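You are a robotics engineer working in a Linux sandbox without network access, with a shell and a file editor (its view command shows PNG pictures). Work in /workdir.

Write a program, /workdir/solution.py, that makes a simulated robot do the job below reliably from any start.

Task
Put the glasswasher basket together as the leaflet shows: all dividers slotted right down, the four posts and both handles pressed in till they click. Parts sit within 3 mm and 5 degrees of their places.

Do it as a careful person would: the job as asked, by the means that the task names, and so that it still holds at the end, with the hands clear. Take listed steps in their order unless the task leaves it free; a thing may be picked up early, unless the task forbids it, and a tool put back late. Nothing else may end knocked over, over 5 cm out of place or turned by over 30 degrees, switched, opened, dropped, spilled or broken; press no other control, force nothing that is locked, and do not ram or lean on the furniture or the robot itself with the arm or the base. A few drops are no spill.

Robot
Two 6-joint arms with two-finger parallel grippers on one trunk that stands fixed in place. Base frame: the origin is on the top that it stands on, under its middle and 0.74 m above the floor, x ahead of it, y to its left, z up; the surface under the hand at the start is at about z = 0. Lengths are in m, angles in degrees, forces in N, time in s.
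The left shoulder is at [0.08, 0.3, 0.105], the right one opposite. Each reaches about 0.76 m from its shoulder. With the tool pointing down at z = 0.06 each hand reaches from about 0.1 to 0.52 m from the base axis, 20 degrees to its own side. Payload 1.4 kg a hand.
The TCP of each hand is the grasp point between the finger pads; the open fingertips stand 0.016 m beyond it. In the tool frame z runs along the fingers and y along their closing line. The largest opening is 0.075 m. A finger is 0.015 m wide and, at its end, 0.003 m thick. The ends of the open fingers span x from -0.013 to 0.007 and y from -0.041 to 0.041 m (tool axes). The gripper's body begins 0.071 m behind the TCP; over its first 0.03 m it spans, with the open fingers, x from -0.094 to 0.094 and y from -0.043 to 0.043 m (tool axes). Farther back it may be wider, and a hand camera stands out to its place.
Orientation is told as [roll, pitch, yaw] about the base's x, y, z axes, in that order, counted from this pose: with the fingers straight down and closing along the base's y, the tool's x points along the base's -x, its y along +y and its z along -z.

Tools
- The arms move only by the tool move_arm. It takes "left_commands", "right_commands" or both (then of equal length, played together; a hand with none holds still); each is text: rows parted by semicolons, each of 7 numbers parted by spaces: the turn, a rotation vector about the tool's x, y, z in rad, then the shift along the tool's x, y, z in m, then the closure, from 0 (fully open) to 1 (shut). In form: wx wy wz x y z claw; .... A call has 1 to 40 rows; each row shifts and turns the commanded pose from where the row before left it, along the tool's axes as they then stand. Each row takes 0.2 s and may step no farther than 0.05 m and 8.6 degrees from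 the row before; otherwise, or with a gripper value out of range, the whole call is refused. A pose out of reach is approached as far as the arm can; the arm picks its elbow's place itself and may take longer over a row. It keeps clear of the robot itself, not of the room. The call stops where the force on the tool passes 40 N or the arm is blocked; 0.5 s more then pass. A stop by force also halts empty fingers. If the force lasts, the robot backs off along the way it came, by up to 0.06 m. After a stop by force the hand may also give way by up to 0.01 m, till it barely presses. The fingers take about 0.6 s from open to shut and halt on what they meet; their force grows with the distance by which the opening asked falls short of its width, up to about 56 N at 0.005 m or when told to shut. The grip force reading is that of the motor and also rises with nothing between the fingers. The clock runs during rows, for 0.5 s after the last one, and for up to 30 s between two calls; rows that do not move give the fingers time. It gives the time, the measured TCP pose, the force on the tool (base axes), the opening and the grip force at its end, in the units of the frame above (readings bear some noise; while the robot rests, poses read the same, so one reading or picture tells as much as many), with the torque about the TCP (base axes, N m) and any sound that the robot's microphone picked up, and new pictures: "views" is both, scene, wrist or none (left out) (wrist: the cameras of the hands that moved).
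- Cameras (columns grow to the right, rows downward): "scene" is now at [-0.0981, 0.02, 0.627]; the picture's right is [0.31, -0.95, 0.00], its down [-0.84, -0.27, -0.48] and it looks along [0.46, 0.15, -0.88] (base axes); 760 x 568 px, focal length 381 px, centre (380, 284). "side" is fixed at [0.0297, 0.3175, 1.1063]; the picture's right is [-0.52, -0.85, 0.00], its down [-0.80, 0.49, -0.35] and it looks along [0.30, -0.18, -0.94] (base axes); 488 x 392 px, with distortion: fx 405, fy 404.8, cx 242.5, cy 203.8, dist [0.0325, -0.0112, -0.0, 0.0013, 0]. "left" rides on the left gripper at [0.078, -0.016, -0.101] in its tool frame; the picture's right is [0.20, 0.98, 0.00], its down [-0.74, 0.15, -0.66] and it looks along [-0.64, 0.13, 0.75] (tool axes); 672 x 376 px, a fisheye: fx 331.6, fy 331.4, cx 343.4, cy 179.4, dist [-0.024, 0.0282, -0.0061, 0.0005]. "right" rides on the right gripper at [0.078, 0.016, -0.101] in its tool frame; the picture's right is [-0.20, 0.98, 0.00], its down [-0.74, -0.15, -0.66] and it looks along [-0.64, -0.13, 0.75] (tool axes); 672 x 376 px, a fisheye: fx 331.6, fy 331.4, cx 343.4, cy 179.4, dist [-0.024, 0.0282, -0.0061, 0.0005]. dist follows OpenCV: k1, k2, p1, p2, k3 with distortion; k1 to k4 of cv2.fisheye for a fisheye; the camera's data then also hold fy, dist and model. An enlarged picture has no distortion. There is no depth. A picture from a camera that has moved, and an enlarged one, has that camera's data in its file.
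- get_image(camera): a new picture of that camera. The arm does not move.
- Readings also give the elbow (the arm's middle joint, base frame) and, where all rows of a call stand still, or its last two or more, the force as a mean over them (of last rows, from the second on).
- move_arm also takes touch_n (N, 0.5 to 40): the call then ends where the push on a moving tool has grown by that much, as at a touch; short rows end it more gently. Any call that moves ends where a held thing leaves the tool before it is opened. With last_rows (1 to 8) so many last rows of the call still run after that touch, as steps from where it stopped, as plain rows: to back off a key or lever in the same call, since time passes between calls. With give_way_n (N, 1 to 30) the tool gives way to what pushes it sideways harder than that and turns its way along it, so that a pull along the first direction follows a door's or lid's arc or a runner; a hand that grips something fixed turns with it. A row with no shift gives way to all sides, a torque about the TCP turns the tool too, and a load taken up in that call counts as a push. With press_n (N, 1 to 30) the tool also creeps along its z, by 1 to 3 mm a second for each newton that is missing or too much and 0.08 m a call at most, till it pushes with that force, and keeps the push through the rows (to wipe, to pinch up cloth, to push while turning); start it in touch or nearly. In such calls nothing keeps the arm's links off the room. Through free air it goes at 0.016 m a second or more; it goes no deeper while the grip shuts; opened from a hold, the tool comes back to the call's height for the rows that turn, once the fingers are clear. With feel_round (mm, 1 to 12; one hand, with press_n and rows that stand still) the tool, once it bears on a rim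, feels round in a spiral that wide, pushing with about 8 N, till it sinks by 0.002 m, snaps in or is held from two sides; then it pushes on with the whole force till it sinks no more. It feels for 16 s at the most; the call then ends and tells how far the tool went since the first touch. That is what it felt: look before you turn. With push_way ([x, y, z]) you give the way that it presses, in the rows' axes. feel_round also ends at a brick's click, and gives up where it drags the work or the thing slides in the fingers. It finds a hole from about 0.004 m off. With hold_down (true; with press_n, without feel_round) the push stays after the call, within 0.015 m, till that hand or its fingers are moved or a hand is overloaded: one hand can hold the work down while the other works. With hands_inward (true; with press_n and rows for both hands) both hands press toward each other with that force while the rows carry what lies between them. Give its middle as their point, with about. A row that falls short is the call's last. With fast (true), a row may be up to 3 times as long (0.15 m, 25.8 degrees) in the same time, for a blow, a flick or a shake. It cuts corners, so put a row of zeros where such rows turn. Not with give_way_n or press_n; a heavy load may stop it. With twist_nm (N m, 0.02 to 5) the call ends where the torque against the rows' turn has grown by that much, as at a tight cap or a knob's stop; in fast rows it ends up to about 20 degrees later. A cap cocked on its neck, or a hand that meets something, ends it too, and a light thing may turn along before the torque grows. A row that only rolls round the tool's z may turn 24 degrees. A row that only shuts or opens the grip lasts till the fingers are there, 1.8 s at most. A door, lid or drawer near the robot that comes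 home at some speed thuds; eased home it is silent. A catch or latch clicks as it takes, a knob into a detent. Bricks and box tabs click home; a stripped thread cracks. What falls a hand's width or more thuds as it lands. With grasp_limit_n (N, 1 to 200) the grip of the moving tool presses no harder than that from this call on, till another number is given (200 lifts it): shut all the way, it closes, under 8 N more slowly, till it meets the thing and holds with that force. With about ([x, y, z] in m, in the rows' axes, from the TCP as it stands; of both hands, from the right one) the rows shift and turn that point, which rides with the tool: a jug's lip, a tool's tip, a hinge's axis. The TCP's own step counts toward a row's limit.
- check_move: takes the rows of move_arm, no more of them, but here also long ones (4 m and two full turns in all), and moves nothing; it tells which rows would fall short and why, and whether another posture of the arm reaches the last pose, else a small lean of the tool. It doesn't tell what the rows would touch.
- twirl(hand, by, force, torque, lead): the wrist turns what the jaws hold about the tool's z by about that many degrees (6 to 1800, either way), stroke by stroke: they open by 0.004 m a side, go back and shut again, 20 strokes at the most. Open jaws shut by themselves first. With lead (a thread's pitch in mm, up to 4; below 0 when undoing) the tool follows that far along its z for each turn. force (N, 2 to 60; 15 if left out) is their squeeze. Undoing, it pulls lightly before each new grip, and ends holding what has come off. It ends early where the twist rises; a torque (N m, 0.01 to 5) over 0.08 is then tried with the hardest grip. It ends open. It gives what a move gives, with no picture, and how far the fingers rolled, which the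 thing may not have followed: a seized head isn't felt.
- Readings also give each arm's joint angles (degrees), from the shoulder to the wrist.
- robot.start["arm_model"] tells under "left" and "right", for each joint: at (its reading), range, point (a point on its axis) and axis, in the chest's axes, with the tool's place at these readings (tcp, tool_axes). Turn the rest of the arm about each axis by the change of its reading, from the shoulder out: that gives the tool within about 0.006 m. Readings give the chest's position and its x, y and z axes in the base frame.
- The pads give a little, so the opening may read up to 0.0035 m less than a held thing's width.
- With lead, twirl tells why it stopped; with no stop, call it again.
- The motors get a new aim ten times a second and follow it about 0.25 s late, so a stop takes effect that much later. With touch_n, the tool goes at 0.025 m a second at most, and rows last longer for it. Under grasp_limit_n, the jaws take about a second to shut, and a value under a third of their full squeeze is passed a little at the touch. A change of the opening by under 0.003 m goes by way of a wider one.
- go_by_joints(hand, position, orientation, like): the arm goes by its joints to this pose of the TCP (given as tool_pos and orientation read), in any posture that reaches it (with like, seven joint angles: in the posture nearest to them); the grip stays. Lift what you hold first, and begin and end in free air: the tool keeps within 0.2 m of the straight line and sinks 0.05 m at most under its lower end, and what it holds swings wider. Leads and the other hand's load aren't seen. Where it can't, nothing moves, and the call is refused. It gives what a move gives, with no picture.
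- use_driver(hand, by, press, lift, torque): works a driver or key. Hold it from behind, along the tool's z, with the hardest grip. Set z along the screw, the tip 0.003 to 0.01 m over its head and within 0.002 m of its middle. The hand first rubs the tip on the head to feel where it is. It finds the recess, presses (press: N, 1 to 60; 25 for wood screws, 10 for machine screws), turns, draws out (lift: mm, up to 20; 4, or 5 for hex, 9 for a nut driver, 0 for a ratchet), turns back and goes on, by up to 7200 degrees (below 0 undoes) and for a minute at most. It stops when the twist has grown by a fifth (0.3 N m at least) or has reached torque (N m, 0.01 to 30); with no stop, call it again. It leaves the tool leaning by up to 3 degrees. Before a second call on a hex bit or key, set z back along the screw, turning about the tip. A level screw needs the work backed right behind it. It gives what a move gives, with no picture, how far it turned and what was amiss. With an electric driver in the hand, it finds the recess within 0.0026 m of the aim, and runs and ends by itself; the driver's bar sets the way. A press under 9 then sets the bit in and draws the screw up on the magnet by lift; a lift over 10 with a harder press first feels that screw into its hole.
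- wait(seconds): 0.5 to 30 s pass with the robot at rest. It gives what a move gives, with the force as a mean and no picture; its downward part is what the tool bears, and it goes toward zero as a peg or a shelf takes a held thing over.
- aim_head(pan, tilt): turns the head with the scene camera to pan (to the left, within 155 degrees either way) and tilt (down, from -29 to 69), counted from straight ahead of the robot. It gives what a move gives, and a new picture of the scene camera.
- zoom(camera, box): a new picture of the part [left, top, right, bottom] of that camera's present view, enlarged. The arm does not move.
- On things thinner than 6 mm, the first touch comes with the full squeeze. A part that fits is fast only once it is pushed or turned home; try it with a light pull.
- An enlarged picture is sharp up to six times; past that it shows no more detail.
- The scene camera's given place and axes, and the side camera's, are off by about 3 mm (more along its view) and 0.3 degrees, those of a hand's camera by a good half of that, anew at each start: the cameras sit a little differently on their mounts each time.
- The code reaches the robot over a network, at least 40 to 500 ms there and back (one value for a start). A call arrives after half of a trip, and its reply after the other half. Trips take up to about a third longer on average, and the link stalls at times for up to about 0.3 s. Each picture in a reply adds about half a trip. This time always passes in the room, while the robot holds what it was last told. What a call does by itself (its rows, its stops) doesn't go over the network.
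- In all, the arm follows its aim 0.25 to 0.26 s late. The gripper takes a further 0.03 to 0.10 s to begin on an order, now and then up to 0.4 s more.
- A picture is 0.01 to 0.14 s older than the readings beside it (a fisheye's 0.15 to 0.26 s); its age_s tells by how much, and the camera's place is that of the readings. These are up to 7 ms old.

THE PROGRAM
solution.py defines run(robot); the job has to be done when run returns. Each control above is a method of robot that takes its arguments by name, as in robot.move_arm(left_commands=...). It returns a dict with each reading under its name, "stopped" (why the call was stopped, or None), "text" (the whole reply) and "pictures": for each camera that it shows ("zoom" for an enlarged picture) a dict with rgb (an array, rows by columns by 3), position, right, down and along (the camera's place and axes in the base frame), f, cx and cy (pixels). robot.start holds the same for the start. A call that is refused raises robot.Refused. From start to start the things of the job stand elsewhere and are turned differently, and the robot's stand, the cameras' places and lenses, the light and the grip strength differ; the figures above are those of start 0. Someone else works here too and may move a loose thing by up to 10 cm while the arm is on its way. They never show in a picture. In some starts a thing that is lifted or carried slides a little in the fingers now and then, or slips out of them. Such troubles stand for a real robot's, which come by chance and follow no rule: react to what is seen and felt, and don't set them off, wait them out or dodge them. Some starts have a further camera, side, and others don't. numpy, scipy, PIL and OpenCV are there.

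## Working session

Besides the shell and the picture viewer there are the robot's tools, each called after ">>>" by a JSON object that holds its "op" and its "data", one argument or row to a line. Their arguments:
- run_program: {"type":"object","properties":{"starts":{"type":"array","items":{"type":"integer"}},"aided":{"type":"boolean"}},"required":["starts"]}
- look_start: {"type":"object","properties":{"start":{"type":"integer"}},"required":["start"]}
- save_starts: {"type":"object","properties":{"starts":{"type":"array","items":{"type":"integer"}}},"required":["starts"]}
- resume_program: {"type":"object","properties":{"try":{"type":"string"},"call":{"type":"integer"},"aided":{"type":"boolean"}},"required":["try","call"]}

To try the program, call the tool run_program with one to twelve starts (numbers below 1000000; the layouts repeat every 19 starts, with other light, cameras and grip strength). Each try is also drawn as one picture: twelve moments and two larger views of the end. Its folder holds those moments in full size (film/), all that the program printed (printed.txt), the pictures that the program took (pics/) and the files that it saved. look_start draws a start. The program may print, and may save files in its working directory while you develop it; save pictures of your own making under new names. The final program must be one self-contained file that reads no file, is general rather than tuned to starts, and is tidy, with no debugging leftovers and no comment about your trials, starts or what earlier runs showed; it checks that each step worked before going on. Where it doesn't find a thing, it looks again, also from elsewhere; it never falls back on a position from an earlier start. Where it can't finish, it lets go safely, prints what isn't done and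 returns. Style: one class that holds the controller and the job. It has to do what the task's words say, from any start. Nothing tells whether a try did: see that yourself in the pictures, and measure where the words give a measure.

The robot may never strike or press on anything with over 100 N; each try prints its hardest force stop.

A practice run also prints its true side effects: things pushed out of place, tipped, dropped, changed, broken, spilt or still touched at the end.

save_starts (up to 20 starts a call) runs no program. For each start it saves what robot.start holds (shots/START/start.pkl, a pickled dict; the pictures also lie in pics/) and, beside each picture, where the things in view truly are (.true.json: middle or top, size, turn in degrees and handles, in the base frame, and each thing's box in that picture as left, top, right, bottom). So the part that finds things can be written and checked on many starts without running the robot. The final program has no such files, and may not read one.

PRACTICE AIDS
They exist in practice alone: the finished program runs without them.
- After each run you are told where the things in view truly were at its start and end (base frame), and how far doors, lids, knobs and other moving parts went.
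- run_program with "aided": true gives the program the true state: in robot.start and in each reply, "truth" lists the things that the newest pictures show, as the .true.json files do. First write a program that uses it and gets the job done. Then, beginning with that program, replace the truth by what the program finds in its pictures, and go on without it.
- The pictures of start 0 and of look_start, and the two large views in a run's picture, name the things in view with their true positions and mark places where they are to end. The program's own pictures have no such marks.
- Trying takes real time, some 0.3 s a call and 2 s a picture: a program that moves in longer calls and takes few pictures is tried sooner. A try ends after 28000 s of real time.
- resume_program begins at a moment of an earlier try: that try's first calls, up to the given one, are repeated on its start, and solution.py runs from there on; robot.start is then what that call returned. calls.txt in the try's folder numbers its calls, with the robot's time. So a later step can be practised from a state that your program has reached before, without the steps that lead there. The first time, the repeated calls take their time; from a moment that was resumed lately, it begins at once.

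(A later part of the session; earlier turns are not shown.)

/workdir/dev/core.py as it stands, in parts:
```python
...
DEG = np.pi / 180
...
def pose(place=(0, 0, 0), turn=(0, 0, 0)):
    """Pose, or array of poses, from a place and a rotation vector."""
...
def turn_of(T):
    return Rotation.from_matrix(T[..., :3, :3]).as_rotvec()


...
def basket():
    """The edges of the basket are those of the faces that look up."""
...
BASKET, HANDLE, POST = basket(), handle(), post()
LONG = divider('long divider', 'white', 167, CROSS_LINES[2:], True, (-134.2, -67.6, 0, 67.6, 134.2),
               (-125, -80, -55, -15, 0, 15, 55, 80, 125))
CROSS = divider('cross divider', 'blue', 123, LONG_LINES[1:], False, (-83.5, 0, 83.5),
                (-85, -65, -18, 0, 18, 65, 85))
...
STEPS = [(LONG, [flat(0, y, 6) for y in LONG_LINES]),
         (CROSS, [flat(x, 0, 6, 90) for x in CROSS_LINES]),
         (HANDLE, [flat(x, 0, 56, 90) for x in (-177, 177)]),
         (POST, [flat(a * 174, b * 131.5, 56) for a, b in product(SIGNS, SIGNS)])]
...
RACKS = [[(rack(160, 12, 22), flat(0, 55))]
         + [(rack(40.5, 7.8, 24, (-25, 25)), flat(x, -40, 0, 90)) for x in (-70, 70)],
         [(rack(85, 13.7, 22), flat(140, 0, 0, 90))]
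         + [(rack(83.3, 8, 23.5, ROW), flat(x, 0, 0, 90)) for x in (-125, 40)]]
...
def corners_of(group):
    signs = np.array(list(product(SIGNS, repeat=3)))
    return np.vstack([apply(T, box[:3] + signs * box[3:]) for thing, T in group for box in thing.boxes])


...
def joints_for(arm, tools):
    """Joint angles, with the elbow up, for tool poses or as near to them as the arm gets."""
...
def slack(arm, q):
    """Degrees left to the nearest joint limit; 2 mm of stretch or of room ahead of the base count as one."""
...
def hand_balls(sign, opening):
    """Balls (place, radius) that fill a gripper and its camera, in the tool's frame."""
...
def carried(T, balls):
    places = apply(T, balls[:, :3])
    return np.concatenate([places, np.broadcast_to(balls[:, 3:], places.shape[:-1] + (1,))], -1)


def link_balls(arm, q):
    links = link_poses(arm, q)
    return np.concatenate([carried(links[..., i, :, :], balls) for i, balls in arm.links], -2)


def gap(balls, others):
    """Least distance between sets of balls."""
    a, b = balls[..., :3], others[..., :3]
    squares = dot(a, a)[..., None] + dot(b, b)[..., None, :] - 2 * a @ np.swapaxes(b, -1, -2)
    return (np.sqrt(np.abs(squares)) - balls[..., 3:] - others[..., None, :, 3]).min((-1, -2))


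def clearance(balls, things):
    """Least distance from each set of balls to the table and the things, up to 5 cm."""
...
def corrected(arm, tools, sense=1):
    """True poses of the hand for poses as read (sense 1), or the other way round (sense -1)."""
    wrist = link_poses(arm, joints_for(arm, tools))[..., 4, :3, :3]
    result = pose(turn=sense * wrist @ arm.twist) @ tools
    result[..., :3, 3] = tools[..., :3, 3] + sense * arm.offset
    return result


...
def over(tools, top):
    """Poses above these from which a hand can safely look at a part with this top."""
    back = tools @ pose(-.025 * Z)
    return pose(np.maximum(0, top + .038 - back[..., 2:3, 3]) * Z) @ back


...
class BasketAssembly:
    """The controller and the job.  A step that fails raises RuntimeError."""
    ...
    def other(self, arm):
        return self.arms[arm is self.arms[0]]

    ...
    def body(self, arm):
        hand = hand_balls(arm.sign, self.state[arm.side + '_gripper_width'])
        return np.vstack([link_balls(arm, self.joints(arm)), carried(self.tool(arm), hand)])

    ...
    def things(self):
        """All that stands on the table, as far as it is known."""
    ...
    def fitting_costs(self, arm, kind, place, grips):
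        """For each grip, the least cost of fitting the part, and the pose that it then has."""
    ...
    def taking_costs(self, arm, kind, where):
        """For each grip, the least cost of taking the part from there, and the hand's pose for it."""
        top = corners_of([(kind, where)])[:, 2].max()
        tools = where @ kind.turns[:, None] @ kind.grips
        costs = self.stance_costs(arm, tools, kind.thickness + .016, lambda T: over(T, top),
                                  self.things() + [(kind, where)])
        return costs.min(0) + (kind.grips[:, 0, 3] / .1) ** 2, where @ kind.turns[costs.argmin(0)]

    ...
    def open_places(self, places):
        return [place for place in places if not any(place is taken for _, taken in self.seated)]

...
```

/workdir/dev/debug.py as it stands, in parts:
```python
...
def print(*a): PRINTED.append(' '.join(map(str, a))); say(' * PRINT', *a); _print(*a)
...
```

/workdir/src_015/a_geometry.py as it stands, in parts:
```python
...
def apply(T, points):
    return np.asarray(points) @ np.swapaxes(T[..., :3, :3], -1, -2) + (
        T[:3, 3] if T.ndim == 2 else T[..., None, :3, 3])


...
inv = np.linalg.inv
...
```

```bash
cd /workdir && cat > dev/st.py <<'E'
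# offline access to snapshots: job = load(run, call)
from core import *
import core, pickle
np.set_printoptions(precision=2, suppress=True, linewidth=200)
SHAPES = [BASKET, LONG, CROSS, HANDLE, POST] + [k for r in RACKS for k, _ in r]
PLACES = [p for _, ps in STEPS for p in ps]
class _U(pickle.Unpickler):
    def persistent_load(s, n): return (SHAPES + PLACES)[int(n)]
def moves(run): return pickle.load(open('/workdir/runs/%s/moves.pkl' % run, 'rb'))
def load(run, call):
    s = BasketAssembly.__new__(BasketAssembly); s.__dict__.update(_U(open('/workdir/runs/%s/fits/state%04d.pkl' % (run, call), 'rb')).load())
    s.state = [m for m in moves(run) if m[0] <= call][-1][3]; return s
def desc(g): return '(%d,%d,%d)'%(round(g[0,3]*1e3),round(g[2,3]*1e3),round(np.degrees(np.arccos(min(1,-g[2,2])))))
E
cd dev && OMP_NUM_THREADS=1 python3 t2.py 16 && OMP_NUM_THREADS=1 python3 - <<'E'
from st import *
job=load('020_start35',203)
pan=job.pans[1]; print(pan.pose[:3,3], turn_of(pan.pose)/DEG, job.basket[:3,3])
for a in job.arms: print(a.side,a.twist/DEG,a.offset*1e3, a.points[0])
T=pan.pose@pan.parts[0][1]; print(T[:3,3])
for arm in job.arms:
    c,_=job.taking_costs(arm,CROSS,T); p,_=job.fitting_costs(arm,CROSS,job.open_places(STEPS[1][1])[0],CROSS.grips)
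    print(arm.side,[(desc(g),round(a,1),round(b,1)) for g,a,b in zip(CROSS.grips,c,p) if np.isfinite(a)], np.isfinite(p).sum())
    top=corners_of([(CROSS,T)])[:,2].max(); tools=T@CROSS.turns[:,None]@CROSS.grips
    for i in range(2):
      for g,t in zip(CROSS.grips,tools[i]):
        st=np.stack([t,over(t,top)]); q=joints_for(arm,corrected(arm,st,-1)); r=slack(arm,q).min()
        if r>-3:
            hand,links=carried(st,hand_balls(arm.sign,.02)),link_balls(arm,q); balls=np.concatenate([hand,links[...,7:,:]],1)
            print('  ',i,desc(g),'slack %.1f'%r,'clear',clearance(balls,job.things())*1e3,'own',gap(hand,links[...,:7,:])*1e3,'other',gap(balls[...,::3,:],job.body(job.other(arm)))*1e3, q[0]/DEG)
E
```

```text
layout 16
   long divider l(-15,53,40) 10.2 | l(15,53,40) 4.1
   cross divider r(18,53,20) 21.9 | l(0,53,20) 2.5 | l(0,53,20) 2.5 | l(0,53,20) 2.5
   handle l(-24,63,50) 4.8 | l(-56,63,63) 18.1
   post l(0,76,50) 8.0 | l(0,61,50) 6.1 | r(0,76,20) 4.2 | r(0,76,20) 3.4
  time 6.3
[ 0.18 -0.17 -0.  ] [  0.    -0.   -49.39] [ 0.35  0.14 -0.  ]
left [-0.97  2.19  0.95] [-4.88  8.66  0.95] [0.06 0.3  0.06]
right [-0.69 -1.48 -1.37] [-6.26 11.02  2.9 ] [ 0.06 -0.3   0.06]
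[ 0.1  -0.18  0.  ]
left [] 25
   0 (-85,53,0) slack 1.6 clear [-5.99 -6.47] own [164.64 136.52] other [27.84 44.71] [88.17 42.79 61.18 74.02 91.11 37.77]
   0 (-85,53,10) slack 15.8 clear [-18.27 -20.18] own [201.86 179.26] other [34.55 50.4 ] [90.61 34.04 74.94 61.43 97.66 39.51]
   0 (-85,53,20) slack 27.9 clear [-34.17 -38.43] own [227.14 210.38] other [48.43 55.77] [ 93.35  26.86  86.74  49.63 104.81  40.61]
   0 (-85,53,30) slack 39.3 clear [-47.99 -53.72] own [242.81 230.21] other [60.21 69.01] [ 96.34  21.02  97.33  37.93 112.48  40.92]
   0 (-85,53,40) slack 43.5 clear [-47.11 -58.06] own [246.14 239.46] other [76.77 85.  ] [ 99.47  16.55 107.08  25.69 120.56  40.16]
   0 (-85,53,50) slack 34.7 clear [-73.66 -63.78] own [243.97 235.55] other [91.59 99.32] [102.63  13.63 116.19  12.02 128.85  37.91]
   0 (-65,53,0) slack 0.0 clear [1.07 1.35] own [152.22 119.81] other [23.07 37.14] [86.66 47.82 52.4  77.76 91.11 36.27]
   0 (-65,53,10) slack 13.4 clear [ -9.46 -11.43] own [195.12 169.49] other [31.23 46.79] [88.94 37.89 68.74 63.6  97.45 37.86]
   0 (-65,53,20) slack 26.8 clear [-22.41 -28.19] own [225.46 208.6 ] other [40.27 52.79] [ 91.5   30.1   81.92  50.79 104.34  38.79]
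   0 (-65,53,30) slack 39.2 clear [-38.35 -44.27] own [245.69 233.39] other [53.77 61.26] [ 94.29  23.85  93.44  38.28 111.73  38.91]
   0 (-65,53,40) slack 44.7 clear [-50.91 -44.34] own [250.3  243.77] other [66.84 73.53] [ 97.21  19.08 103.88  25.29 119.48  37.95]
   0 (-65,53,50) slack 36.2 clear [-60.16 -73.04] own [250.79 244.85] other [80.31 86.03] [100.17  15.95 113.5   10.94 127.41  35.5 ]
   0 (-18,53,0) slack 0.0 clear [ 8.  17.5] own [117.19 119.58] other [-0.48 23.11] [83.52 63.94 22.77 87.   91.23 33.24]
   0 (-18,53,10) slack 3.0 clear [7.28 6.13] own [167.97 134.5 ] other [ 8.66 31.88] [85.44 49.16 49.37 71.31 96.98 34.39]
   0 (-18,53,20) slack 20.0 clear [-2.26 -6.06] own [216.48 192.31] other [20.31 41.6 ] [ 87.63  38.75  68.19  55.01 103.32  35.  ]
   0 (-18,53,30) slack 37.3 clear [-15.13 -21.2 ] own [243.37 232.46] other [32.76 50.75] [ 90.    31.21  82.64  40.31 110.07  34.78]
   0 (-18,53,40) slack 47.1 clear [-28.8  -36.32] own [256.15 247.53] other [39.79 56.06] [ 92.49  25.62  94.97  25.6  117.1   33.48]
   0 (-18,53,50) slack 39.5 clear [-40.49 -48.72] own [260.86 255.51] other [47.68 62.21] [ 94.99  21.93 105.88   9.86 124.21  30.74]
   0 (0,53,0) slack 0.0 clear [ 8.  21.7] own [125.8  128.66] other [-3.12 16.41] [82.42 64.54 22.77 87.   91.23 32.13]
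   0 (0,53,10) slack 0.0 clear [ 8.  13.5] own [151.69 122.98] other [ 3.26 23.35] [84.24 55.46 37.82 76.45 96.81 33.2 ]
   0 (0,53,20) slack 14.1 clear [2.53 0.46] own [207.77 182.41] other [12.47 31.79] [ 86.3   42.66  61.66  57.37 102.95  33.71]
   0 (0,53,30) slack 31.7 clear [ -7.6 -12.9] own [241.88 230.96] other [21.94 41.27] [ 88.53  34.34  77.77  41.59 109.48  33.38]
   0 (0,53,40) slack 48.0 clear [-20.09 -27.82] own [255.72 247.29] other [27.95 51.28] [ 90.87  28.35  91.01  26.19 116.26  31.99]
   0 (0,53,50) slack 40.7 clear [-32.18 -40.73] own [264.42 258.59] other [34.94 56.87] [ 93.23  24.41 102.48   9.95 123.07  29.2 ]
   0 (18,53,0) slack 0.0 clear [ 8.   24.16] own [135.22 138.49] other [-2.73 12.64] [81.39 65.11 22.77 87.   91.22 31.09]
   0 (18,53,10) slack 0.0 clear [ 8.   18.53] own [133.04 131.43] other [ 1.8  17.73] [83.11 63.44 22.77 83.4  96.65 32.08]
   0 (18,53,20) slack 8.0 clear [8.   5.69] own [197.3  169.69] other [ 7.87 24.43] [ 85.05  47.11  53.94  60.39 102.61  32.5 ]
   0 (18,53,30) slack 26.0 clear [ 0.12 -5.33] own [239.96 224.77] other [13.65 32.34] [ 87.15  37.72  72.36  43.22 108.91  32.08]
   0 (18,53,40) slack 44.3 clear [-11.97 -19.16] own [255.05 246.77] other [18.22 41.  ] [ 89.35  31.22  86.69  27.05 115.45  30.61]
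   0 (18,53,50) slack 41.9 clear [-23.73 -32.55] own [264.42 258.81] other [23.93 46.79] [ 91.56  26.99  98.79  10.31 121.99  27.79]
   0 (65,53,0) slack 0.0 clear [ 8.   24.19] own [163.15 167.16] other [-2.49 12.19] [78.95 66.49 22.77 87.   91.21 28.62]
   0 (65,53,10) slack 0.0 clear [ 8.  23.4] own [157.89 157.  ] other [-1.73 13.62] [80.44 64.99 22.77 81.6  96.27 29.44]
   0 (65,53,20) slack 0.0 clear [ 8.   21.51] own [156.82 151.63] other [-0.11 15.71] [ 82.11  64.02  22.77  74.1  101.77  29.66]
   0 (65,53,30) slack 10.2 clear [8.   9.92] own [223.34 199.98] other [ 2.97 17.73] [ 83.91  48.31  54.33  49.76 107.56  29.06]
   0 (65,53,40) slack 29.3 clear [7.26 0.75] own [251.89 243.74] other [ 4.46 20.21] [ 85.79  39.61  73.35  30.75 113.5   27.46]
   0 (65,53,50) slack 44.6 clear [ -4.   -11.34] own [263.68 258.43] other [ 6.63 22.32] [ 87.68  34.3   87.69  12.53 119.39  24.61]
   0 (85,53,0) slack 0.0 clear [ 4.38 24.2 ] own [176.26 180.48] other [-2.42 13.78] [78.01 67.03 22.77 87.   91.2  27.67]
   0 (85,53,10) slack 0.0 clear [ 8.   23.41] own [169.89 169.21] other [-3.12 13.45] [79.41 65.6  22.77 80.9  96.12 28.43]
   0 (85,53,20) slack 0.0 clear [ 8.   23.03] own [167.64 162.57] other [-2.37 13.35] [ 80.99  64.69  22.77  73.23 101.44  28.58]
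   0 (85,53,30) slack 3.1 clear [ 8.   18.37] own [208.45 181.13] other [-1.06 14.08] [ 82.68  54.47  43.18  54.44 107.03  27.92]
   0 (85,53,40) slack 22.5 clear [8.   8.14] own [249.69 241.45] other [ 0.03 15.48] [ 84.44  43.73  66.42  33.12 112.74  26.28]
   0 (85,53,50) slack 41.6 clear [-4.   -3.34] own [262.98 257.79] other [ 2.55 16.85] [ 86.21  37.72  82.19  14.06 118.38  23.44]
   1 (-85,53,0) slack 0.0 clear [ 8.   21.37] own [171.36 171.29] other [ 1.96 13.32] [  82.46   64.79   22.77   87.     91.22 -117.  ]
   1 (-85,53,10) slack 0.0 clear [ 8.   23.41] own [175.28 179.69] other [ 2.35 14.21] [  80.84   65.52   22.77   87.     86.1  -117.  ]
   1 (-85,53,20) slack 0.0 clear [ 8.   23.04] own [181.46 190.57] other [ 3.62 15.15] [  79.31   66.82   22.77   87.     81.47 -117.  ]
   1 (-85,53,30) slack 0.0 clear [ 7.51 23.1 ] own [189.85 201.79] other [ 4.89 16.2 ] [  77.91   68.6    22.77   87.     77.42 -117.  ]
   1 (-85,53,40) slack 0.0 clear [ 5.48 23.58] own [196.44 211.4 ] other [ 4.07 17.52] [  76.67   70.76   22.77   87.     73.99 -117.  ]
   1 (-85,53,50) slack 0.0 clear [-2.74 24.48] own [203.65 222.54] other [ 4.54 19.39] [  75.6    73.25   22.77   87.     71.21 -117.  ]
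   1 (-65,53,0) slack 0.0 clear [ 8.   16.63] own [158.35 157.79] other [ 4.7  15.01] [  83.69   64.13   22.77   87.     91.23 -117.  ]
   1 (-65,53,10) slack 0.0 clear [ 8.  23.4] own [161.29 165.19] other [ 2.97 13.75] [  81.96   64.9    22.77   87.     85.93 -117.  ]
   1 (-65,53,20) slack 0.0 clear [ 8.   23.03] own [166.56 175.21] other [ 2.14 12.84] [  80.33   66.26   22.77   87.     81.16 -117.  ]
   1 (-65,53,30) slack 0.0 clear [-4.71 23.09] own [174.15 186.36] other [ 2.26 12.95] [  78.84   68.1    22.77   87.     76.99 -117.  ]
   1 (-65,53,40) slack 0.0 clear [-7.23 23.57] own [180.82 195.29] other [ 3.32 13.84] [  77.53   70.34   22.77   87.     73.46 -117.  ]
   1 (-65,53,50) slack 0.0 clear [-7.25 15.19] own [187.37 205.88] other [ 4.93 14.52] [  76.4    72.9    22.77   87.     70.61 -117.  ]
   1 (-18,53,0) slack 0.0 clear [-0.19 -0.09] own [194.05 166.68] other [27.9  34.71] [  86.86   46.17   56.13   75.68   91.11 -117.  ]
   1 (-18,53,10) slack 0.0 clear [ 8.   13.38] own [131.1  133.37] other [22.68 29.45] [  84.89   63.34   22.77   87.     85.5  -117.  ]
   1 (-18,53,20) slack 0.0 clear [ 8.   21.18] own [133.79 140.93] other [17.99 22.88] [  82.99   64.84   22.77   87.     80.36 -117.  ]
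   1 (-18,53,30) slack 0.0 clear [ 8.   23.06] own [139.07 151.13] other [14.06 17.11] [  81.27   66.84   22.77   87.     75.88 -117.  ]
   1 (-18,53,40) slack 0.0 clear [ 0.79 16.15] own [146.  158.9] other [11.12 12.31] [  79.75   69.26   22.77   87.     72.11 -117.  ]
   1 (-18,53,50) slack 0.0 clear [-2.08 -7.03] own [150.64 167.93] other [9.37 8.54] [  78.45   72.02   22.77   87.     69.07 -117.  ]
   1 (0,53,0) slack 0.0 clear [-5.65 -6.23] own [199.31 179.17] other [28.76 44.48] [  88.24   41.88   63.53   72.57   91.1  -117.  ]
   1 (0,53,10) slack 0.0 clear [4.96 6.74] own [157.42 122.19] other [27.49 40.17] [  86.09   53.74   41.12   87.     85.24 -117.  ]
   1 (0,53,20) slack 0.0 clear [ 8.   16.85] own [122.24 128.62] other [28.6  32.19] [  84.12   64.25   22.77   87.     80.03 -117.  ]
   1 (0,53,30) slack 0.0 clear [ 8.   23.05] own [126.45 137.86] other [24.4  24.86] [  82.29   66.32   22.77   87.     75.42 -117.  ]
   1 (0,53,40) slack 0.0 clear [ 8.   21.44] own [133.19 145.63] other [15.93 18.38] [  80.69   68.81   22.77   87.     71.55 -117.  ]
   1 (0,53,50) slack 0.0 clear [ 4.26 -0.47] own [137.28 153.94] other [10.45 12.93] [  79.31   71.65   22.77   87.     68.43 -117.  ]
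   1 (18,53,0) slack 0.0 clear [-13.49 -13.53] own [203.57 186.26] other [30.43 45.95] [  89.69   38.09   69.86   70.03   91.09 -117.  ]
   1 (18,53,10) slack 0.0 clear [-2.43 -0.58] own [171.89 125.16] other [29.13 44.41] [  87.38   47.92   51.68   86.28   85.   -117.  ]
   1 (18,53,20) slack 0.0 clear [ 7.76 12.49] own [111.38 116.84] other [24.63 43.56] [  85.31   63.64   22.77   87.     79.68 -117.  ]
   1 (18,53,30) slack 0.0 clear [ 8.   20.18] own [114.4  125.03] other [24.82 35.08] [  83.38   65.77   22.77   87.     74.94 -117.  ]
   1 (18,53,40) slack 0.0 clear [ 8.   23.51] own [120.12 132.81] other [12.87 27.36] [  81.68   68.34   22.77   87.     70.95 -117.  ]
   1 (18,53,50) slack 0.0 clear [-4.   15.52] own [124.4  140.31] other [ 4.82 20.65] [  80.23   71.26   22.77   87.     67.75 -117.  ]
   1 (65,53,0) slack 0.0 clear [-35.77 -36.26] own [211.78 195.94] other [47.93 52.18] [  93.96   29.62   83.29   65.08   91.08 -117.  ]
   1 (65,53,10) slack 0.0 clear [-21.67 -19.91] own [190.64 163.05] other [35.01 47.04] [  91.23   37.02   70.26   78.18   84.44 -117.  ]
   1 (65,53,20) slack 0.0 clear [-9.17 -5.62] own [152.98 103.97] other [23.22 37.57] [  88.75   46.71   53.96   87.     78.64 -117.  ]
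   1 (65,53,30) slack 0.0 clear [2.84 8.22] own [91.08 94.04] other [12.57 41.99] [  86.53   62.88   25.52   87.     73.56 -117.  ]
   1 (65,53,40) slack 0.0 clear [ 8.   15.85] own [ 88.64 101.86] other [ 9.67 39.93] [  84.54   67.     22.77   87.     69.26 -117.  ]
   1 (65,53,50) slack 0.0 clear [-4.   23.34] own [ 93.66 106.86] other [-7.18 27.09] [  82.86   70.16   22.77   87.     65.82 -117.  ]
   1 (85,53,0) slack 0.0 clear [-48.93 -48.87] own [214.4  198.85] other [59.99 58.15] [  96.     26.45   88.03   63.51   91.07 -117.  ]
   1 (85,53,10) slack 0.0 clear [-30.67 -28.85] own [195.02 171.95] other [43.24 49.85] [  93.07   33.24   76.31   75.7    84.2  -117.  ]
   1 (85,53,20) slack 0.0 clear [-17.37 -13.86] own [164.64 125.17] other [29.67 35.77] [  90.4    41.81   62.41   87.     78.17 -117.  ]
   1 (85,53,30) slack 0.0 clear [-5.01  0.42] own [118.34  82.22] other [14.25 34.87] [  88.02   53.19   43.94   87.     72.95 -117.  ]
   1 (85,53,40) slack 0.0 clear [ 4.32 10.49] own [76.74 88.59] other [ 2.4  36.35] [  85.9    66.38   22.77   87.     68.47 -117.  ]
   1 (85,53,50) slack 0.0 clear [-4.   18.04] own [80.48 93.81] other [-10.16  26.3 ] [  84.11   69.65   22.77   87.     64.91 -117.  ]
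right [('(0,53,0)', np.float64(1.6), np.float64(inf)), ('(18,53,0)', np.float64(0.9), np.float64(inf)), ('(18,53,10)', np.float64(0.7), np.float64(inf)), ('(18,53,20)', np.float64(2.5), np.float64(inf)), ('(85,53,20)', np.float64(4.8), np.float64(inf))] 8
   0 (-85,53,0) slack 0.0 clear [-6.24 -6.17] own [12.79 27.63] other [305.01 304.96] [ 81.03 -27.51 141.43  67.42  89.55 117.  ]
   0 (-85,53,10) slack 0.0 clear [-19.94 -23.16] own [24.81 41.61] other [290.76 285.68] [ 89.07 -19.75 136.06  72.57  96.16 117.  ]
   0 (-85,53,20) slack 0.0 clear [-31.24 -38.99] own [34.49 56.98] other [276.37 269.37] [ 95.26 -11.06 130.62  78.37 100.95 117.  ]
   0 (-85,53,30) slack 0.0 clear [-46.19 -69.05] own [46.08 69.56] other [254.84 234.27] [ 99.94  -1.97 125.24  84.57 104.3  117.  ]
   0 (-85,53,40) slack 0.0 clear [-66.33 -65.85] own [58.77 74.53] other [227.94 202.54] [103.49   7.21 120.05  87.   106.61 117.  ]
   0 (-85,53,50) slack 0.0 clear [-70.17 -58.25] own [64.94 67.94] other [195.64 179.08] [106.16  16.29 115.16  87.   108.13 117.  ]
   0 (-65,53,0) slack 0.0 clear [8.   9.02] own [ 1.21 17.23] other [321.4  321.35] [ 74.22 -30.85 143.07  69.12  89.55 117.  ]
   0 (-65,53,10) slack 0.0 clear [-4.75 -7.97] own [12.29 30.38] other [306.74 301.65] [ 83.89 -23.65 138.4   73.51  96.81 117.  ]
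   0 (-65,53,20) slack 0.0 clear [-16.05 -22.48] own [21.17 44.86] other [293.84 284.87] [ 91.34 -15.13 133.61  78.65 102.04 117.  ]
   0 (-65,53,30) slack 0.0 clear [-31.93 -54.47] own [31.98 58.58] other [271.06 251.86] [ 96.91  -5.98 128.83  84.25 105.63 117.  ]
   0 (-65,53,40) slack 0.0 clear [-50.64 -59.08] own [43.89 62.67] other [246.01 220.33] [101.08   3.34 124.2   87.   108.02 117.  ]
   0 (-65,53,50) slack 0.0 clear [-69.58 -71.13] own [53.24 60.88] other [212.68 196.04] [104.18  12.61 119.82  87.   109.55 117.  ]
   0 (-18,53,0) slack 4.5 clear [ 8.   24.13] own [-11.87   5.37] other [353.77 361.12] [ 53.22 -36.3  145.45  72.19  89.53 101.25]
   0 (-18,53,10) slack 0.0 clear [ 8.   23.34] own [-4.81 14.  ] other [338.5  340.61] [ 67.25 -31.88 142.51  75.24  98.47 115.88]
   0 (-18,53,20) slack 0.0 clear [ 8.   13.21] own [ 0.62 22.58] other [325.21 322.97] [ 78.69 -24.56 139.35  79.27 105.16 117.  ]
   0 (-18,53,30) slack 0.0 clear [ 8.   -5.69] own [ 7.87 31.92] other [307.64 292.04] [ 87.3  -15.64 136.09  83.8  109.59 117.  ]
   0 (-18,53,40) slack 0.0 clear [-11.   -42.11] own [16.3  39.69] other [286.42 258.99] [ 93.58  -6.02 132.85  87.   112.3  117.  ]
   0 (-18,53,50) slack 0.0 clear [-32.81 -66.7 ] own [24.59 42.41] other [254.52 233.28] [ 98.13   3.8  129.69  87.   113.85 117.  ]
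   0 (0,53,0) slack 4.1 clear [ 8.   24.15] own [-11.88   3.56] other [366.83 376.07] [ 43.7  -37.07 145.78  72.63  89.51  91.73]
   0 (0,53,10) slack 1.3 clear [ 8.   23.35] own [-6.3   9.07] other [351.21 355.98] [ 59.   -34.34 143.54  75.35  99.02 107.55]
   0 (0,53,20) slack 0.0 clear [ 8.   22.98] own [-2.29 16.32] other [337.61 338.07] [ 72.2  -27.99 141.03  79.16 106.48 117.  ]
   0 (0,53,30) slack 0.0 clear [ 8.  15.3] own [ 3.22 23.1 ] other [321.08 308.97] [ 82.37 -19.4  138.39  83.52 111.43 117.  ]
   0 (0,53,40) slack 0.0 clear [  8.   -23.78] own [ 9.64 29.45] other [299.11 274.62] [ 89.79  -9.73 135.72  87.   114.37 117.  ]
   0 (0,53,50) slack 0.0 clear [-17.51 -51.96] own [15.13 34.69] other [270.56 248.25] [ 95.11   0.32 133.07  87.   115.96 117.  ]
   0 (18,53,0) slack 4.2 clear [ 8.   24.16] own [-11.82   3.43] other [380.23 389.21] [ 33.97 -36.96 145.79  72.53  89.48  82.  ]
   0 (18,53,10) slack 1.7 clear [ 8.   23.36] own [-8.59  6.96] other [364.31 369.23] [ 49.85 -36.19 144.25  74.92  99.39  98.29]
   0 (18,53,20) slack 0.0 clear [ 8.   22.99] own [-4.73 11.  ] other [350.41 351.08] [ 64.64 -31.16 142.4   78.61 107.74 114.54]
   0 (18,53,30) slack 0.0 clear [ 8.   23.04] own [-0.74 16.06] other [335.73 327.28] [ 76.52 -23.15 140.39  82.96 113.43 117.  ]
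   0 (18,53,40) slack 0.0 clear [ 8.   -1.86] own [ 4.01 21.42] other [312.69 291.03] [ 85.3  -13.54 138.31  87.   116.71 117.  ]
   0 (18,53,50) slack 0.0 clear [ -4.   -35.72] own [ 8.39 25.47] other [287.59 263.64] [ 91.58  -3.26 136.2   87.   118.37 117.  ]
   0 (65,53,0) slack 6.5 clear [ 8.   24.19] own [-9.9   5.73] other [416.63 424.95] [ 11.17 -32.85 144.26  69.97  89.37  59.2 ]
   0 (65,53,10) slack 5.3 clear [ 8.  23.4] own [-10.81   4.36] other [400.03 404.16] [ 24.79 -37.18 144.65  71.17  99.06  72.85]
   0 (65,53,20) slack 1.6 clear [ 8.   23.02] own [-10.78   4.06] other [385.51 385.24] [ 40.71 -37.2  144.59  74.09 109.5   89.32]
   0 (65,53,30) slack 0.0 clear [ 8.   23.07] own [-9.44  5.33] other [373.72 368.95] [ 56.37 -32.44 144.21  78.7  118.3  107.55]
   0 (65,53,40) slack 0.0 clear [ 8.   23.55] own [-8.05  7.56] other [351.14 334.73] [ 69.38 -23.91 143.69  83.89 123.83 117.  ]
   0 (65,53,50) slack 0.0 clear [-4.   21.87] own [-5.72  9.97] other [327.62 302.14] [ 79.06 -13.27 143.08  87.   126.38 117.  ]
   0 (85,53,0) slack 8.0 clear [ 4.38 24.2 ] own [-6.81  7.65] other [432.65 440.71] [  3.52 -29.82 142.93  68.29  89.33  51.55]
   0 (85,53,10) slack 7.5 clear [ 8.   23.41] own [-10.24   4.76] other [415.82 419.64] [ 15.23 -35.8  144.16  68.72  98.42  63.17]
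   0 (85,53,20) slack 4.7 clear [ 8.   23.03] own [-12.78   2.76] other [401.07 400.46] [ 29.93 -38.19 144.94  70.84 109.11  77.85]
   0 (85,53,30) slack 0.0 clear [ 8.   23.08] own [-13.9    2.35] other [389.09 383.93] [ 45.91 -35.73 145.28  75.09 119.39  95.66]
   0 (85,53,40) slack 0.0 clear [ 8.   23.56] own [-13.22   3.24] other [371.03 356.52] [ 60.45 -28.47 145.36  80.76 126.75 115.05]
   0 (85,53,50) slack 0.0 clear [-4.   24.45] own [-10.83   4.6 ] other [345.46 319.37] [ 71.85 -17.96 145.36  86.18 130.44 117.  ]
   1 (-85,53,0) slack 3.7 clear [ 8.  24.2] own [-11.9   3.3] other [397.28 401.69] [ 45.36 -37.59 145.83  73.1   89.5  -86.62]
   1 (-85,53,10) slack 1.1 clear [ 8.   23.41] own [-10.39   5.34] other [409.21 418.23] [  29.16  -36.54  144.33   75.6    79.67 -103.26]
   1 (-85,53,20) slack 0.0 clear [ 8.   23.04] own [-7.53  8.26] other [422.96 436.25] [  14.29  -31.25  142.55   79.34   71.56 -117.  ]
   1 (-85,53,30) slack 0.0 clear [ 7.6 23.1] own [-3.84 11.67] other [437.98 455.1 ] [   2.51  -23.07  140.63   83.63   66.19 -117.  ]
   1 (-85,53,40) slack 0.0 clear [ 5.49 23.58] own [-0.31 15.04] other [453.73 471.25] [  -6.08  -13.4   138.64   87.     63.16 -117.  ]
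   1 (-85,53,50) slack 0.0 clear [-2.57 24.48] own [ 2.78 18.2 ] other [463.74 483.12] [ -12.03   -3.13  136.55   87.     61.73 -117.  ]
   1 (-65,53,0) slack 4.4 clear [ 8.   24.19] own [-11.67   3.89] other [381.06 385.62] [ 55.99 -36.5  145.48  72.35  89.52 -75.99]
   1 (-65,53,10) slack 2.2 clear [ 8.  23.4] own [-11.89   3.5 ] other [392.83 401.97] [ 40.09 -37.78 144.77  74.47  79.5  -92.17]
   1 (-65,53,20) slack 0.0 clear [ 8.   23.03] own [-10.7    4.76] other [406.4  419.79] [  23.93  -34.39  143.73   78.1    70.33 -109.61]
   1 (-65,53,30) slack 0.0 clear [-4.52 23.09] own [-8.14  7.09] other [421.23 438.42] [  10.16  -27.19  142.51   82.58   63.87 -117.  ]
   1 (-65,53,40) slack 0.0 clear [-6.94 23.57] own [-5.97  9.7 ] other [436.79 454.35] [  -0.22  -17.72  141.2    86.97   60.26 -117.  ]
   1 (-65,53,50) slack 0.0 clear [-6.75 15.24] own [-3.5  12.16] other [446.81 466.09] [  -7.51   -7.23  139.77   87.     58.67 -117.  ]
   1 (-18,53,0) slack 7.5 clear [ 8.   24.16] own [ 2.27 14.54] other [339.06 349.18] [ 76.51 -30.49 143.05  68.77  89.54 -55.46]
   1 (-18,53,10) slack 7.0 clear [ 8.   23.37] own [-3.66 10.29] other [355.52 364.98] [ 64.49 -36.38 144.3   69.35  80.4  -67.41]
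   1 (-18,53,20) slack 3.8 clear [ 8. 23.] own [-8.48  7.45] other [368.59 382.2 ] [ 49.46 -38.56 145.11  71.69  69.78 -82.52]
   1 (-18,53,30) slack 0.0 clear [ 8.   23.06] own [-11.68   5.8 ] other [382.9  400.23] [  33.27  -35.8   145.5    76.14   59.79 -100.74]
   1 (-18,53,40) slack 0.0 clear [ 0.96 16.1 ] own [-13.14   4.37] other [397.93 415.57] [  18.68  -28.31  145.69   81.83   52.88 -117.  ]
   1 (-18,53,50) slack 0.0 clear [-2.   -6.89] own [-12.95   3.29] other [407.98 426.94] [   7.32  -17.72  145.84   87.     49.61 -117.  ]
   1 (0,53,0) slack 9.0 clear [ 8.   24.15] own [12.79 23.68] other [324.16 332.87] [ 82.44 -27.35 141.54  67.14  89.54 -49.53]
   1 (0,53,10) slack 9.2 clear [ 8.   23.36] own [ 5.35 18.29] other [341.76 351.33] [ 72.19 -34.38 143.55  66.91  81.03 -59.63]
   1 (0,53,20) slack 7.1 clear [ 8.   22.99] own [-1.23 14.03] other [354.6  368.29] [ 58.81 -38.5  145.13  68.31  70.58 -72.62]
   1 (0,53,30) slack 1.7 clear [ 8.   23.05] own [-6.28 10.13] other [368.67 386.04] [ 43.23 -38.12 146.21  72.    59.57 -89.25]
   1 (0,53,40) slack 0.0 clear [ 8.  21.4] own [-9.46  7.36] other [383.45 401.12] [  27.85  -32.39  146.92   77.82   50.71 -109.14]
   1 (0,53,50) slack 0.0 clear [ 4.26 -0.38] own [-10.79   2.76] other [393.5  412.32] [  14.99  -22.25  147.55   84.05   45.81 -117.  ]
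   1 (18,53,0) slack 10.5 clear [ 8.   15.06] own [23.6  34.72] other [310.28 315.49] [ 87.45 -23.96 139.74  65.56  89.54 -44.52]
   1 (18,53,10) slack 11.5 clear [ 8.   23.35] own [16.55 28.51] other [328.32 338.02] [ 78.79 -31.8  142.48  64.45  81.69 -52.98]
   1 (18,53,20) slack 10.5 clear [ 8.   22.98] own [ 8.62 22.42] other [340.91 354.67] [ 67.24 -37.49 144.84  64.79  71.74 -63.79]
   1 (18,53,30) slack 6.3 clear [ 8.   23.03] own [ 2.03 17.04] other [354.71 372.12] [ 52.99 -39.48 146.69  67.3   60.32 -78.02]
   1 (18,53,40) slack 0.0 clear [ 8.   23.51] own [-2.61 10.46] other [369.23 386.92] [ 37.69 -36.17 147.99  72.48  49.62 -96.51]
   1 (18,53,50) slack 0.0 clear [-4.   15.57] own [-5.17  4.32] other [379.28 397.94] [  23.77  -27.21  149.     79.45   42.4  -117.  ]
   1 (65,53,0) slack 13.9 clear [-37.87 -37.79] own [27.11 45.97] other [268.42 273.33] [ 97.14 -14.57 133.71  62.21  89.54 -34.83]
   1 (65,53,10) slack 17.1 clear [-6.27 -1.04] own [13.7  41.89] other [295.08 304.6 ] [ 91.58 -23.37 138.24  58.69  83.26 -40.15]
   1 (65,53,20) slack 19.0 clear [ 8.   22.95] own [ 3.47 27.34] other [306.85 320.78] [ 84.14 -31.38 142.59  56.11  75.18 -46.47]
   1 (65,53,30) slack 18.8 clear [ 8. 23.] own [-1.96 14.25] other [319.82 337.27] [ 74.44 -37.81 146.61  54.88  65.   -54.36]
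   1 (65,53,40) slack 15.3 clear [ 8.   23.48] own [-1.02  4.3 ] other [333.5 351.2] [ 62.56 -41.36 150.1   55.58  52.96 -64.8 ]
   1 (65,53,50) slack 7.3 clear [-4.   24.38] own [ 6.9  -0.25] other [343.55 361.66] [ 49.48 -40.05 152.78  59.07  40.42 -79.57]
   1 (85,53,0) slack 14.9 clear [-52.51 -52.43] own [34.15 51.  ] other [251.98 255.11] [100.18 -10.52 130.63  61.25  89.54 -31.79]
   1 (85,53,10) slack 19.1 clear [-29.27 -24.5 ] own [18.43 44.66] other [277.81 287.58] [ 95.53 -19.41 135.84  56.72  83.81 -36.21]
   1 (85,53,20) slack 22.1 clear [ 6.96 17.46] own [ 5.92 27.87] other [293.22 304.26] [ 89.36 -27.82 140.96  52.94  76.51 -41.24]
   1 (85,53,30) slack 23.6 clear [ 8.   22.99] own [-1.35 12.58] other [305.76 322.34] [ 81.34 -35.21 145.86  50.18  67.27 -47.2 ]
   1 (85,53,40) slack 22.6 clear [ 8.   23.47] own [-1.41  0.89] other [319.02 336.7 ] [ 71.34 -40.72 150.38  48.79  56.01 -54.61]
   1 (85,53,50) slack 17.5 clear [-4.   24.37] own [ 6.36 -4.76] other [329.05 346.87] [ 59.84 -42.91 154.28  49.27  43.26 -64.55]
```

View /workdir/runs/020_start35/film.png

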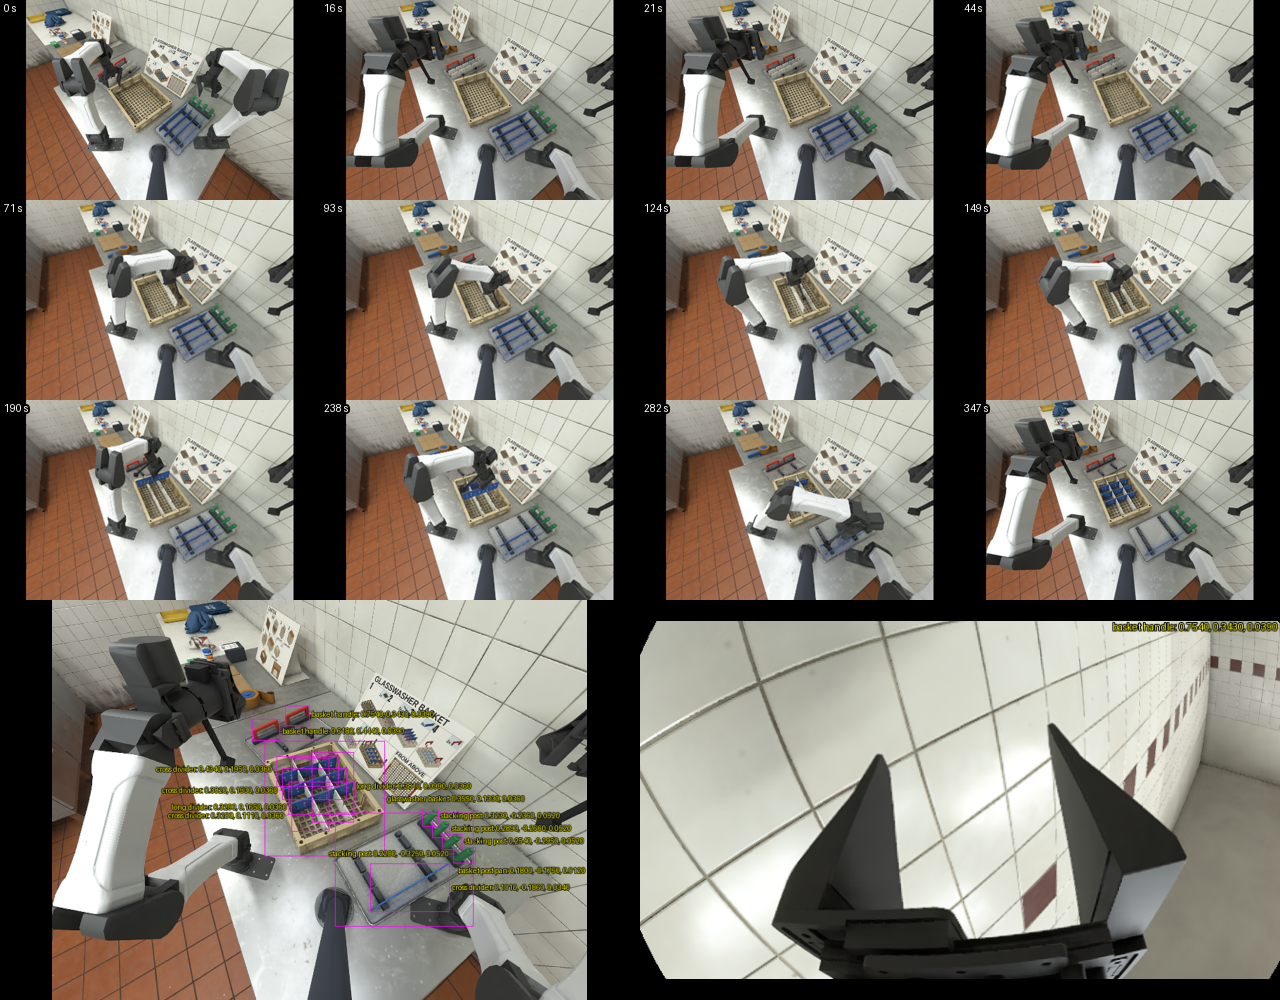

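```bash
cd /workdir/dev && python3 - <<'E'
import pickle
d=pickle.load(open('/workdir/runs/020_start34/fits/200.pkl','rb'))
print(d.keys(), len(d['sightings']))
for c,t in d['truth'].items(): print(c,len(t)); print(t[0]); print([x for x in t if 'post' in x['name']][:3])
E
cat refit.py s4.py
```

```text
dict_keys(['truth', 'doubts', 'enough', 'tries', 'places', 'quality', 'state', 'sightings']) 3
scene 16
{'name': 'glasswasher basket', 'centre': [0.306, -0.01, 0.036], 'size': [0.37, 0.285, 0.072], 'yaw': -89.0, 'tilt': 0, 'foot_top_z': [0.0, 0.072]}
[{'name': 'stacking post', 'centre': [0.435, 0.165, 0.102], 'size': [0.02, 0.02, 0.092], 'yaw': -2.0, 'tilt': 0, 'foot_top_z': [0.056, 0.148]}, {'name': 'stacking post', 'centre': [0.172, 0.162, 0.102], 'size': [0.02, 0.02, 0.092], 'yaw': 1.0, 'tilt': 0, 'foot_top_z': [0.056, 0.148]}, {'name': 'stacking post', 'centre': [0.176, -0.186, 0.102], 'size': [0.02, 0.02, 0.092], 'yaw': -30.0, 'tilt': 0, 'foot_top_z': [0.056, 0.148]}]
left 16
{'name': 'glasswasher basket', 'centre': [0.306, -0.01, 0.036], 'size': [0.37, 0.285, 0.072], 'yaw': -89.0, 'tilt': 0, 'foot_top_z': [0.0, 0.072]}
[{'name': 'stacking post', 'centre': [0.532, -0.286, 0.052], 'size': [0.02, 0.02, 0.092], 'yaw': -93.0, 'tilt': 0, 'foot_top_z': [0.006, 0.098]}, {'name': 'stacking post', 'centre': [0.529, -0.331, 0.052], 'size': [0.02, 0.02, 0.092], 'yaw': -93.0, 'tilt': 0, 'foot_top_z': [0.006, 0.098]}, {'name': 'stacking post', 'centre': [0.527, -0.376, 0.052], 'size': [0.02, 0.02, 0.092], 'yaw': -93.0, 'tilt': 0, 'foot_top_z': [0.006, 0.098]}]
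right 16
{'name': 'glasswasher basket', 'centre': [0.306, -0.01, 0.036], 'size': [0.37, 0.285, 0.072], 'yaw': -89.0, 'tilt': 0, 'foot_top_z': [0.0, 0.072]}
[{'name': 'stacking post', 'centre': [0.435, 0.165, 0.102], 'size': [0.02, 0.02, 0.092], 'yaw': -2.0, 'tilt': 0, 'foot_top_z': [0.056, 0.148]}, {'name': 'stacking post', 'centre': [0.172, 0.162, 0.102], 'size': [0.02, 0.02, 0.092], 'yaw': 1.0, 'tilt': 0, 'foot_top_z': [0.056, 0.148]}, {'name': 'stacking post', 'centre': [0.176, -0.186, 0.102], 'size': [0.02, 0.02, 0.092], 'yaw': -30.0, 'tilt': 0, 'foot_top_z': [0.056, 0.148]}]
import sys, pickle, glob, json, os, functools
sys.path.insert(0, '/workdir/dev')
import core
from core import *
np.set_printoptions(precision=2, suppress=True, linewidth=200)
@functools.lru_cache(None)
def picmap(run):
    calls = [l.split() for l in open('/workdir/runs/%s/calls.txt' % run)]
    pics = sorted((f for f in glob.glob('/workdir/runs/%s/pics/*.png' % run) if not os.path.basename(f).startswith('000')), key=lambda f: int(os.path.basename(f).split('_')[0]))
    ns = [int(c[0]) for c in calls if c[-1] in ('zoom', 'aim_head', 'get_image')]
    return dict(zip(ns[::-1], pics[::-1]))
SHAPES = [BASKET, LONG, CROSS, HANDLE, POST] + [k for r in RACKS for k, _ in r]
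def image(run, call, gain): return cv2.GaussianBlur(cv2.imread(picmap(run)[call])[:, :, ::-1].astype(np.float32) * gain, (0, 0), .8)
def load(run, n):
    d = Record(**pickle.load(open('/workdir/runs/%s/fits/%03d.pkl' % (run, n), 'rb'))); G = lambda g: [(SHAPES[i], T) for i, T in g]
    d.doubts = [Record(**x) for x in d.doubts]
    d.sightings = [(G(g), T, Record(**{**v, 'things': G(v['things']), 'image': image(run, v['call'], v['gain'])}), n) for g, T, v, n in d.sightings]
    return d
def overlay(view, m, T, scale=1.5):
    im = cv2.resize(np.uint8(np.clip(view.image[:, :, ::-1], 0, 255)), None, fx=scale, fy=scale, interpolation=cv2.INTER_CUBIC)
    for u, f, e in zip(project(view, apply(T, m.points))[0], m.found, m.error):
        if np.abs(u).max() < 5000:
            cv2.circle(im, tuple(int(a) for a in ((u + .5) * scale - .5) * 16), 18, (0, 255, 0) if f and abs(e) < 1 else (0, 255, 255) if f else (255, 0, 255), -1, cv2.LINE_AA, 4)
    return im
if __name__ == '__main__':
    rows = []
    for a in sys.argv[1:]:
        if '_' in a: run = a; continue
        d = load(run, int(a)); r = solve(d.sightings, d.doubts, d.enough, d.tries); print(a, r.quality, d.quality, r.shares)
        rows += [overlay(s[2], m, T, 1) for s, m, T in zip(d.sightings, r.matches, r.places)]
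    rows = [cv2.copyMakeBorder(cv2.resize(x, None, fx=672 / x.shape[1], fy=672 / x.shape[1]), 0, 700, 0, 2, 0)[:520] for x in rows]
    k = min(3, len(rows)); rows += [0 * rows[0]] * (-len(rows) % k)
    cv2.imwrite('/tmp/m.png', np.vstack([np.hstack(rows[i:i + k]) for i in range(0, len(rows), k)]))
import sys; sys.path.insert(0,'/workdir/dev')
from refit import *
run=sys.argv[1]; grip=None
for n in range(int(sys.argv[2]),int(sys.argv[3])):
    if not os.path.exists('/workdir/runs/%s/fits/%03d.pkl'%(run,n)): continue
    d=load(run,n)
    if len(d.sightings)!=3: continue
    tool=d.doubts[0].axes; B=d.sightings[2][1]; kind=d.sightings[0][0][0][0]
    first=grip is None or d.doubts[1].sigma[1]>2*DEG
    if grip is None:
        g=inv(d.sightings[0][1])@tool; grip=pose(g[:3,3]*(1,0,1),np.cross(g[:3,1],Y))@pose(turn=turn_of(g))
    guess=tool@inv(grip); S=[(g,guess if i<2 else T,v,s) for i,(g,T,v,s) in enumerate(d.sightings)]
    S[2][2].things=[(kind,guess)]
    t,sh=(3,3) if first else (.7,1)
    r=solve(S,[d.doubts[0],doubt(tool,(.02,t,.02),(sh,1.5,sh))])
    grip=inv(r.pose)@r.moves[0]@tool
    def rel(T):
        L=inv(B)@T; goal=min((p@t for k,ps in STEPS if k is kind for p in ps for t in kind.turns),key=lambda G:np.abs(G-L)[:3,:3].max()+20*np.abs(G-L)[:2,3].max())
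        off=inv(goal)@L; return np.round((apply(off,kind.ends)-kind.ends).ravel()*1e3,1), np.round(turn_of(off)[0]/DEG,1)
    print(n,'old %.2f'%d.quality,*rel(d.places[0]),'new %.2f'%r.quality,r.shares,*rel(r.pose))
    if len(sys.argv)>4 and n==int(sys.argv[4]):
        ims=[]
        for s,m,T in list(zip(S,r.matches,r.places))[:2]:
            im=overlay(s[2],m,T,2); p=project(s[2],corners_of([(kind,T)]))[0]*2; lo=np.maximum(p.min(0)-30,0).astype(int); hi=(p.max(0)+30).astype(int)
            im=im[lo[1]:hi[1],lo[0]:hi[0]]; ims.append(cv2.resize(im,None,fx=900/im.shape[0],fy=900/im.shape[0],interpolation=cv2.INTER_AREA))
        cv2.imwrite('/tmp/m.png',np.hstack(ims)); break
```

```bash
cd /workdir/dev && cat > err.py <<'E'
# estimator error of sight_load fits against the truth of aided runs (basket frame, mm)
import sys, glob
from refit import *
NAMES={'long divider':'long divider','cross divider':'cross divider','handle':'basket handle','post':'stacking post'}
MID={'long divider':.03,'cross divider':.03,'handle':.033,'post':.046}
def raw(run,n): return Record(**pickle.load(open('/workdir/runs/%s/fits/%03d.pkl'%(run,n),'rb')))
def numbers(run): return sorted(int(os.path.basename(f)[:3]) for f in glob.glob('/workdir/runs/%s/fits/[0-9]*.pkl'%run))
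def true_basket(truth, B):
    b=next((t for t in truth if t['name']=='glasswasher basket'),None)
    if b is None: return None
    yaw=b['yaw']*DEG; yaw+=np.pi*(np.cos(yaw-turn_of(B)[2])<0)
    T=pose([*b['centre'][:2],0],yaw*Z); A=[];C=[]
    A.append([0,0]);C.append(b['centre'][:2])
    for t in truth:
        for k,ps in STEPS:
            if NAMES[k.name]==t['name']:
                for p in ps:
                    m=apply(p,MID[k.name]*Z)
                    if np.abs(apply(T,m)-t['centre']).max()<.0035 and abs(m[2]-t['centre'][2])<.0006: A.append(m[:2]);C.append(t['centre'][:2])
    a=np.array(A)@[1,1j]; c=np.array(C)@[1,1j]
    own=(np.conj(a-a.mean())*(c-c.mean())).sum()+np.exp(1j*yaw)*(.0003/(.3*DEG))**2+np.exp(1j*(turn_of(B)[2]))*0
    yaw=np.angle(own); m=c.mean()-a.mean()*np.exp(1j*yaw)
    return pose([m.real,m.imag,0],yaw*Z)
def error(d, part=None, B=None):
    kind=d.sightings[0][0][0][0]; kind=SHAPES[kind] if isinstance(kind,int) else kind
    B=d.sightings[2][1] if B is None else B; truth=d.truth['scene']; TB=true_basket(truth,B)
    if TB is None: return None
    est=inv(B)@(d.places[0] if part is None else part); mid=apply(est,MID[kind.name]*Z)
    c=[(apply(inv(TB),t['centre']),t) for t in truth if t['name']==NAMES[kind.name]]
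    if not c: return None
    c,t=min(c,key=lambda c:np.linalg.norm(c[0]-mid))
    return kind,(mid-c)*1e3,mid*1e3,t['tilt'],np.degrees(np.linalg.norm(est[:2,2]))
if __name__=='__main__':
  for run in sys.argv[1:]:
    groups=[]; last=None
    for n in numbers(run):
        d=raw(run,n)
        if len(d.sightings)==1 and d.sightings[0][3]==[-1]: last=None
        if len(d.sightings)!=3 or d.doubts[1].sigma[1]>2*DEG: continue
        e=error(d)
        if e is None: continue
        if last is None: groups.append([]); last=1
        groups[-1].append((n,)+e)
    print(run)
    for g in groups:
        E=np.array([x[2] for x in g]); low=E[1:] if len(E)>1 else E
        if np.abs(low[:,:2].mean(0)).max()>float(os.environ.get('T',0)) or os.environ.get('K')==g[0][1].name:
            print('  %d-%d'%(g[0][0],g[-1][0]),g[0][1].name[:5],np.round(g[-1][3][:2]),'mean',np.round(low.mean(0),1),'sd',np.round(low.std(0),1),'tilt',[x[4] for x in g][-3:],np.round([x[5] for x in g][-3:],1))
E
T=1.1 python3 err.py $(cd ../runs; ls -d 019* 020*)
```

```text
Traceback (most recent call last):
  File "/workdir/dev/err.py", line 39, in <module>
    if len(d.sightings)!=3 or d.doubts[1].sigma[1]>2*DEG: continue
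                              ^^^^^^^^^^^^^^^^^
AttributeError: 'dict' object has no attribute 'sigma'
```

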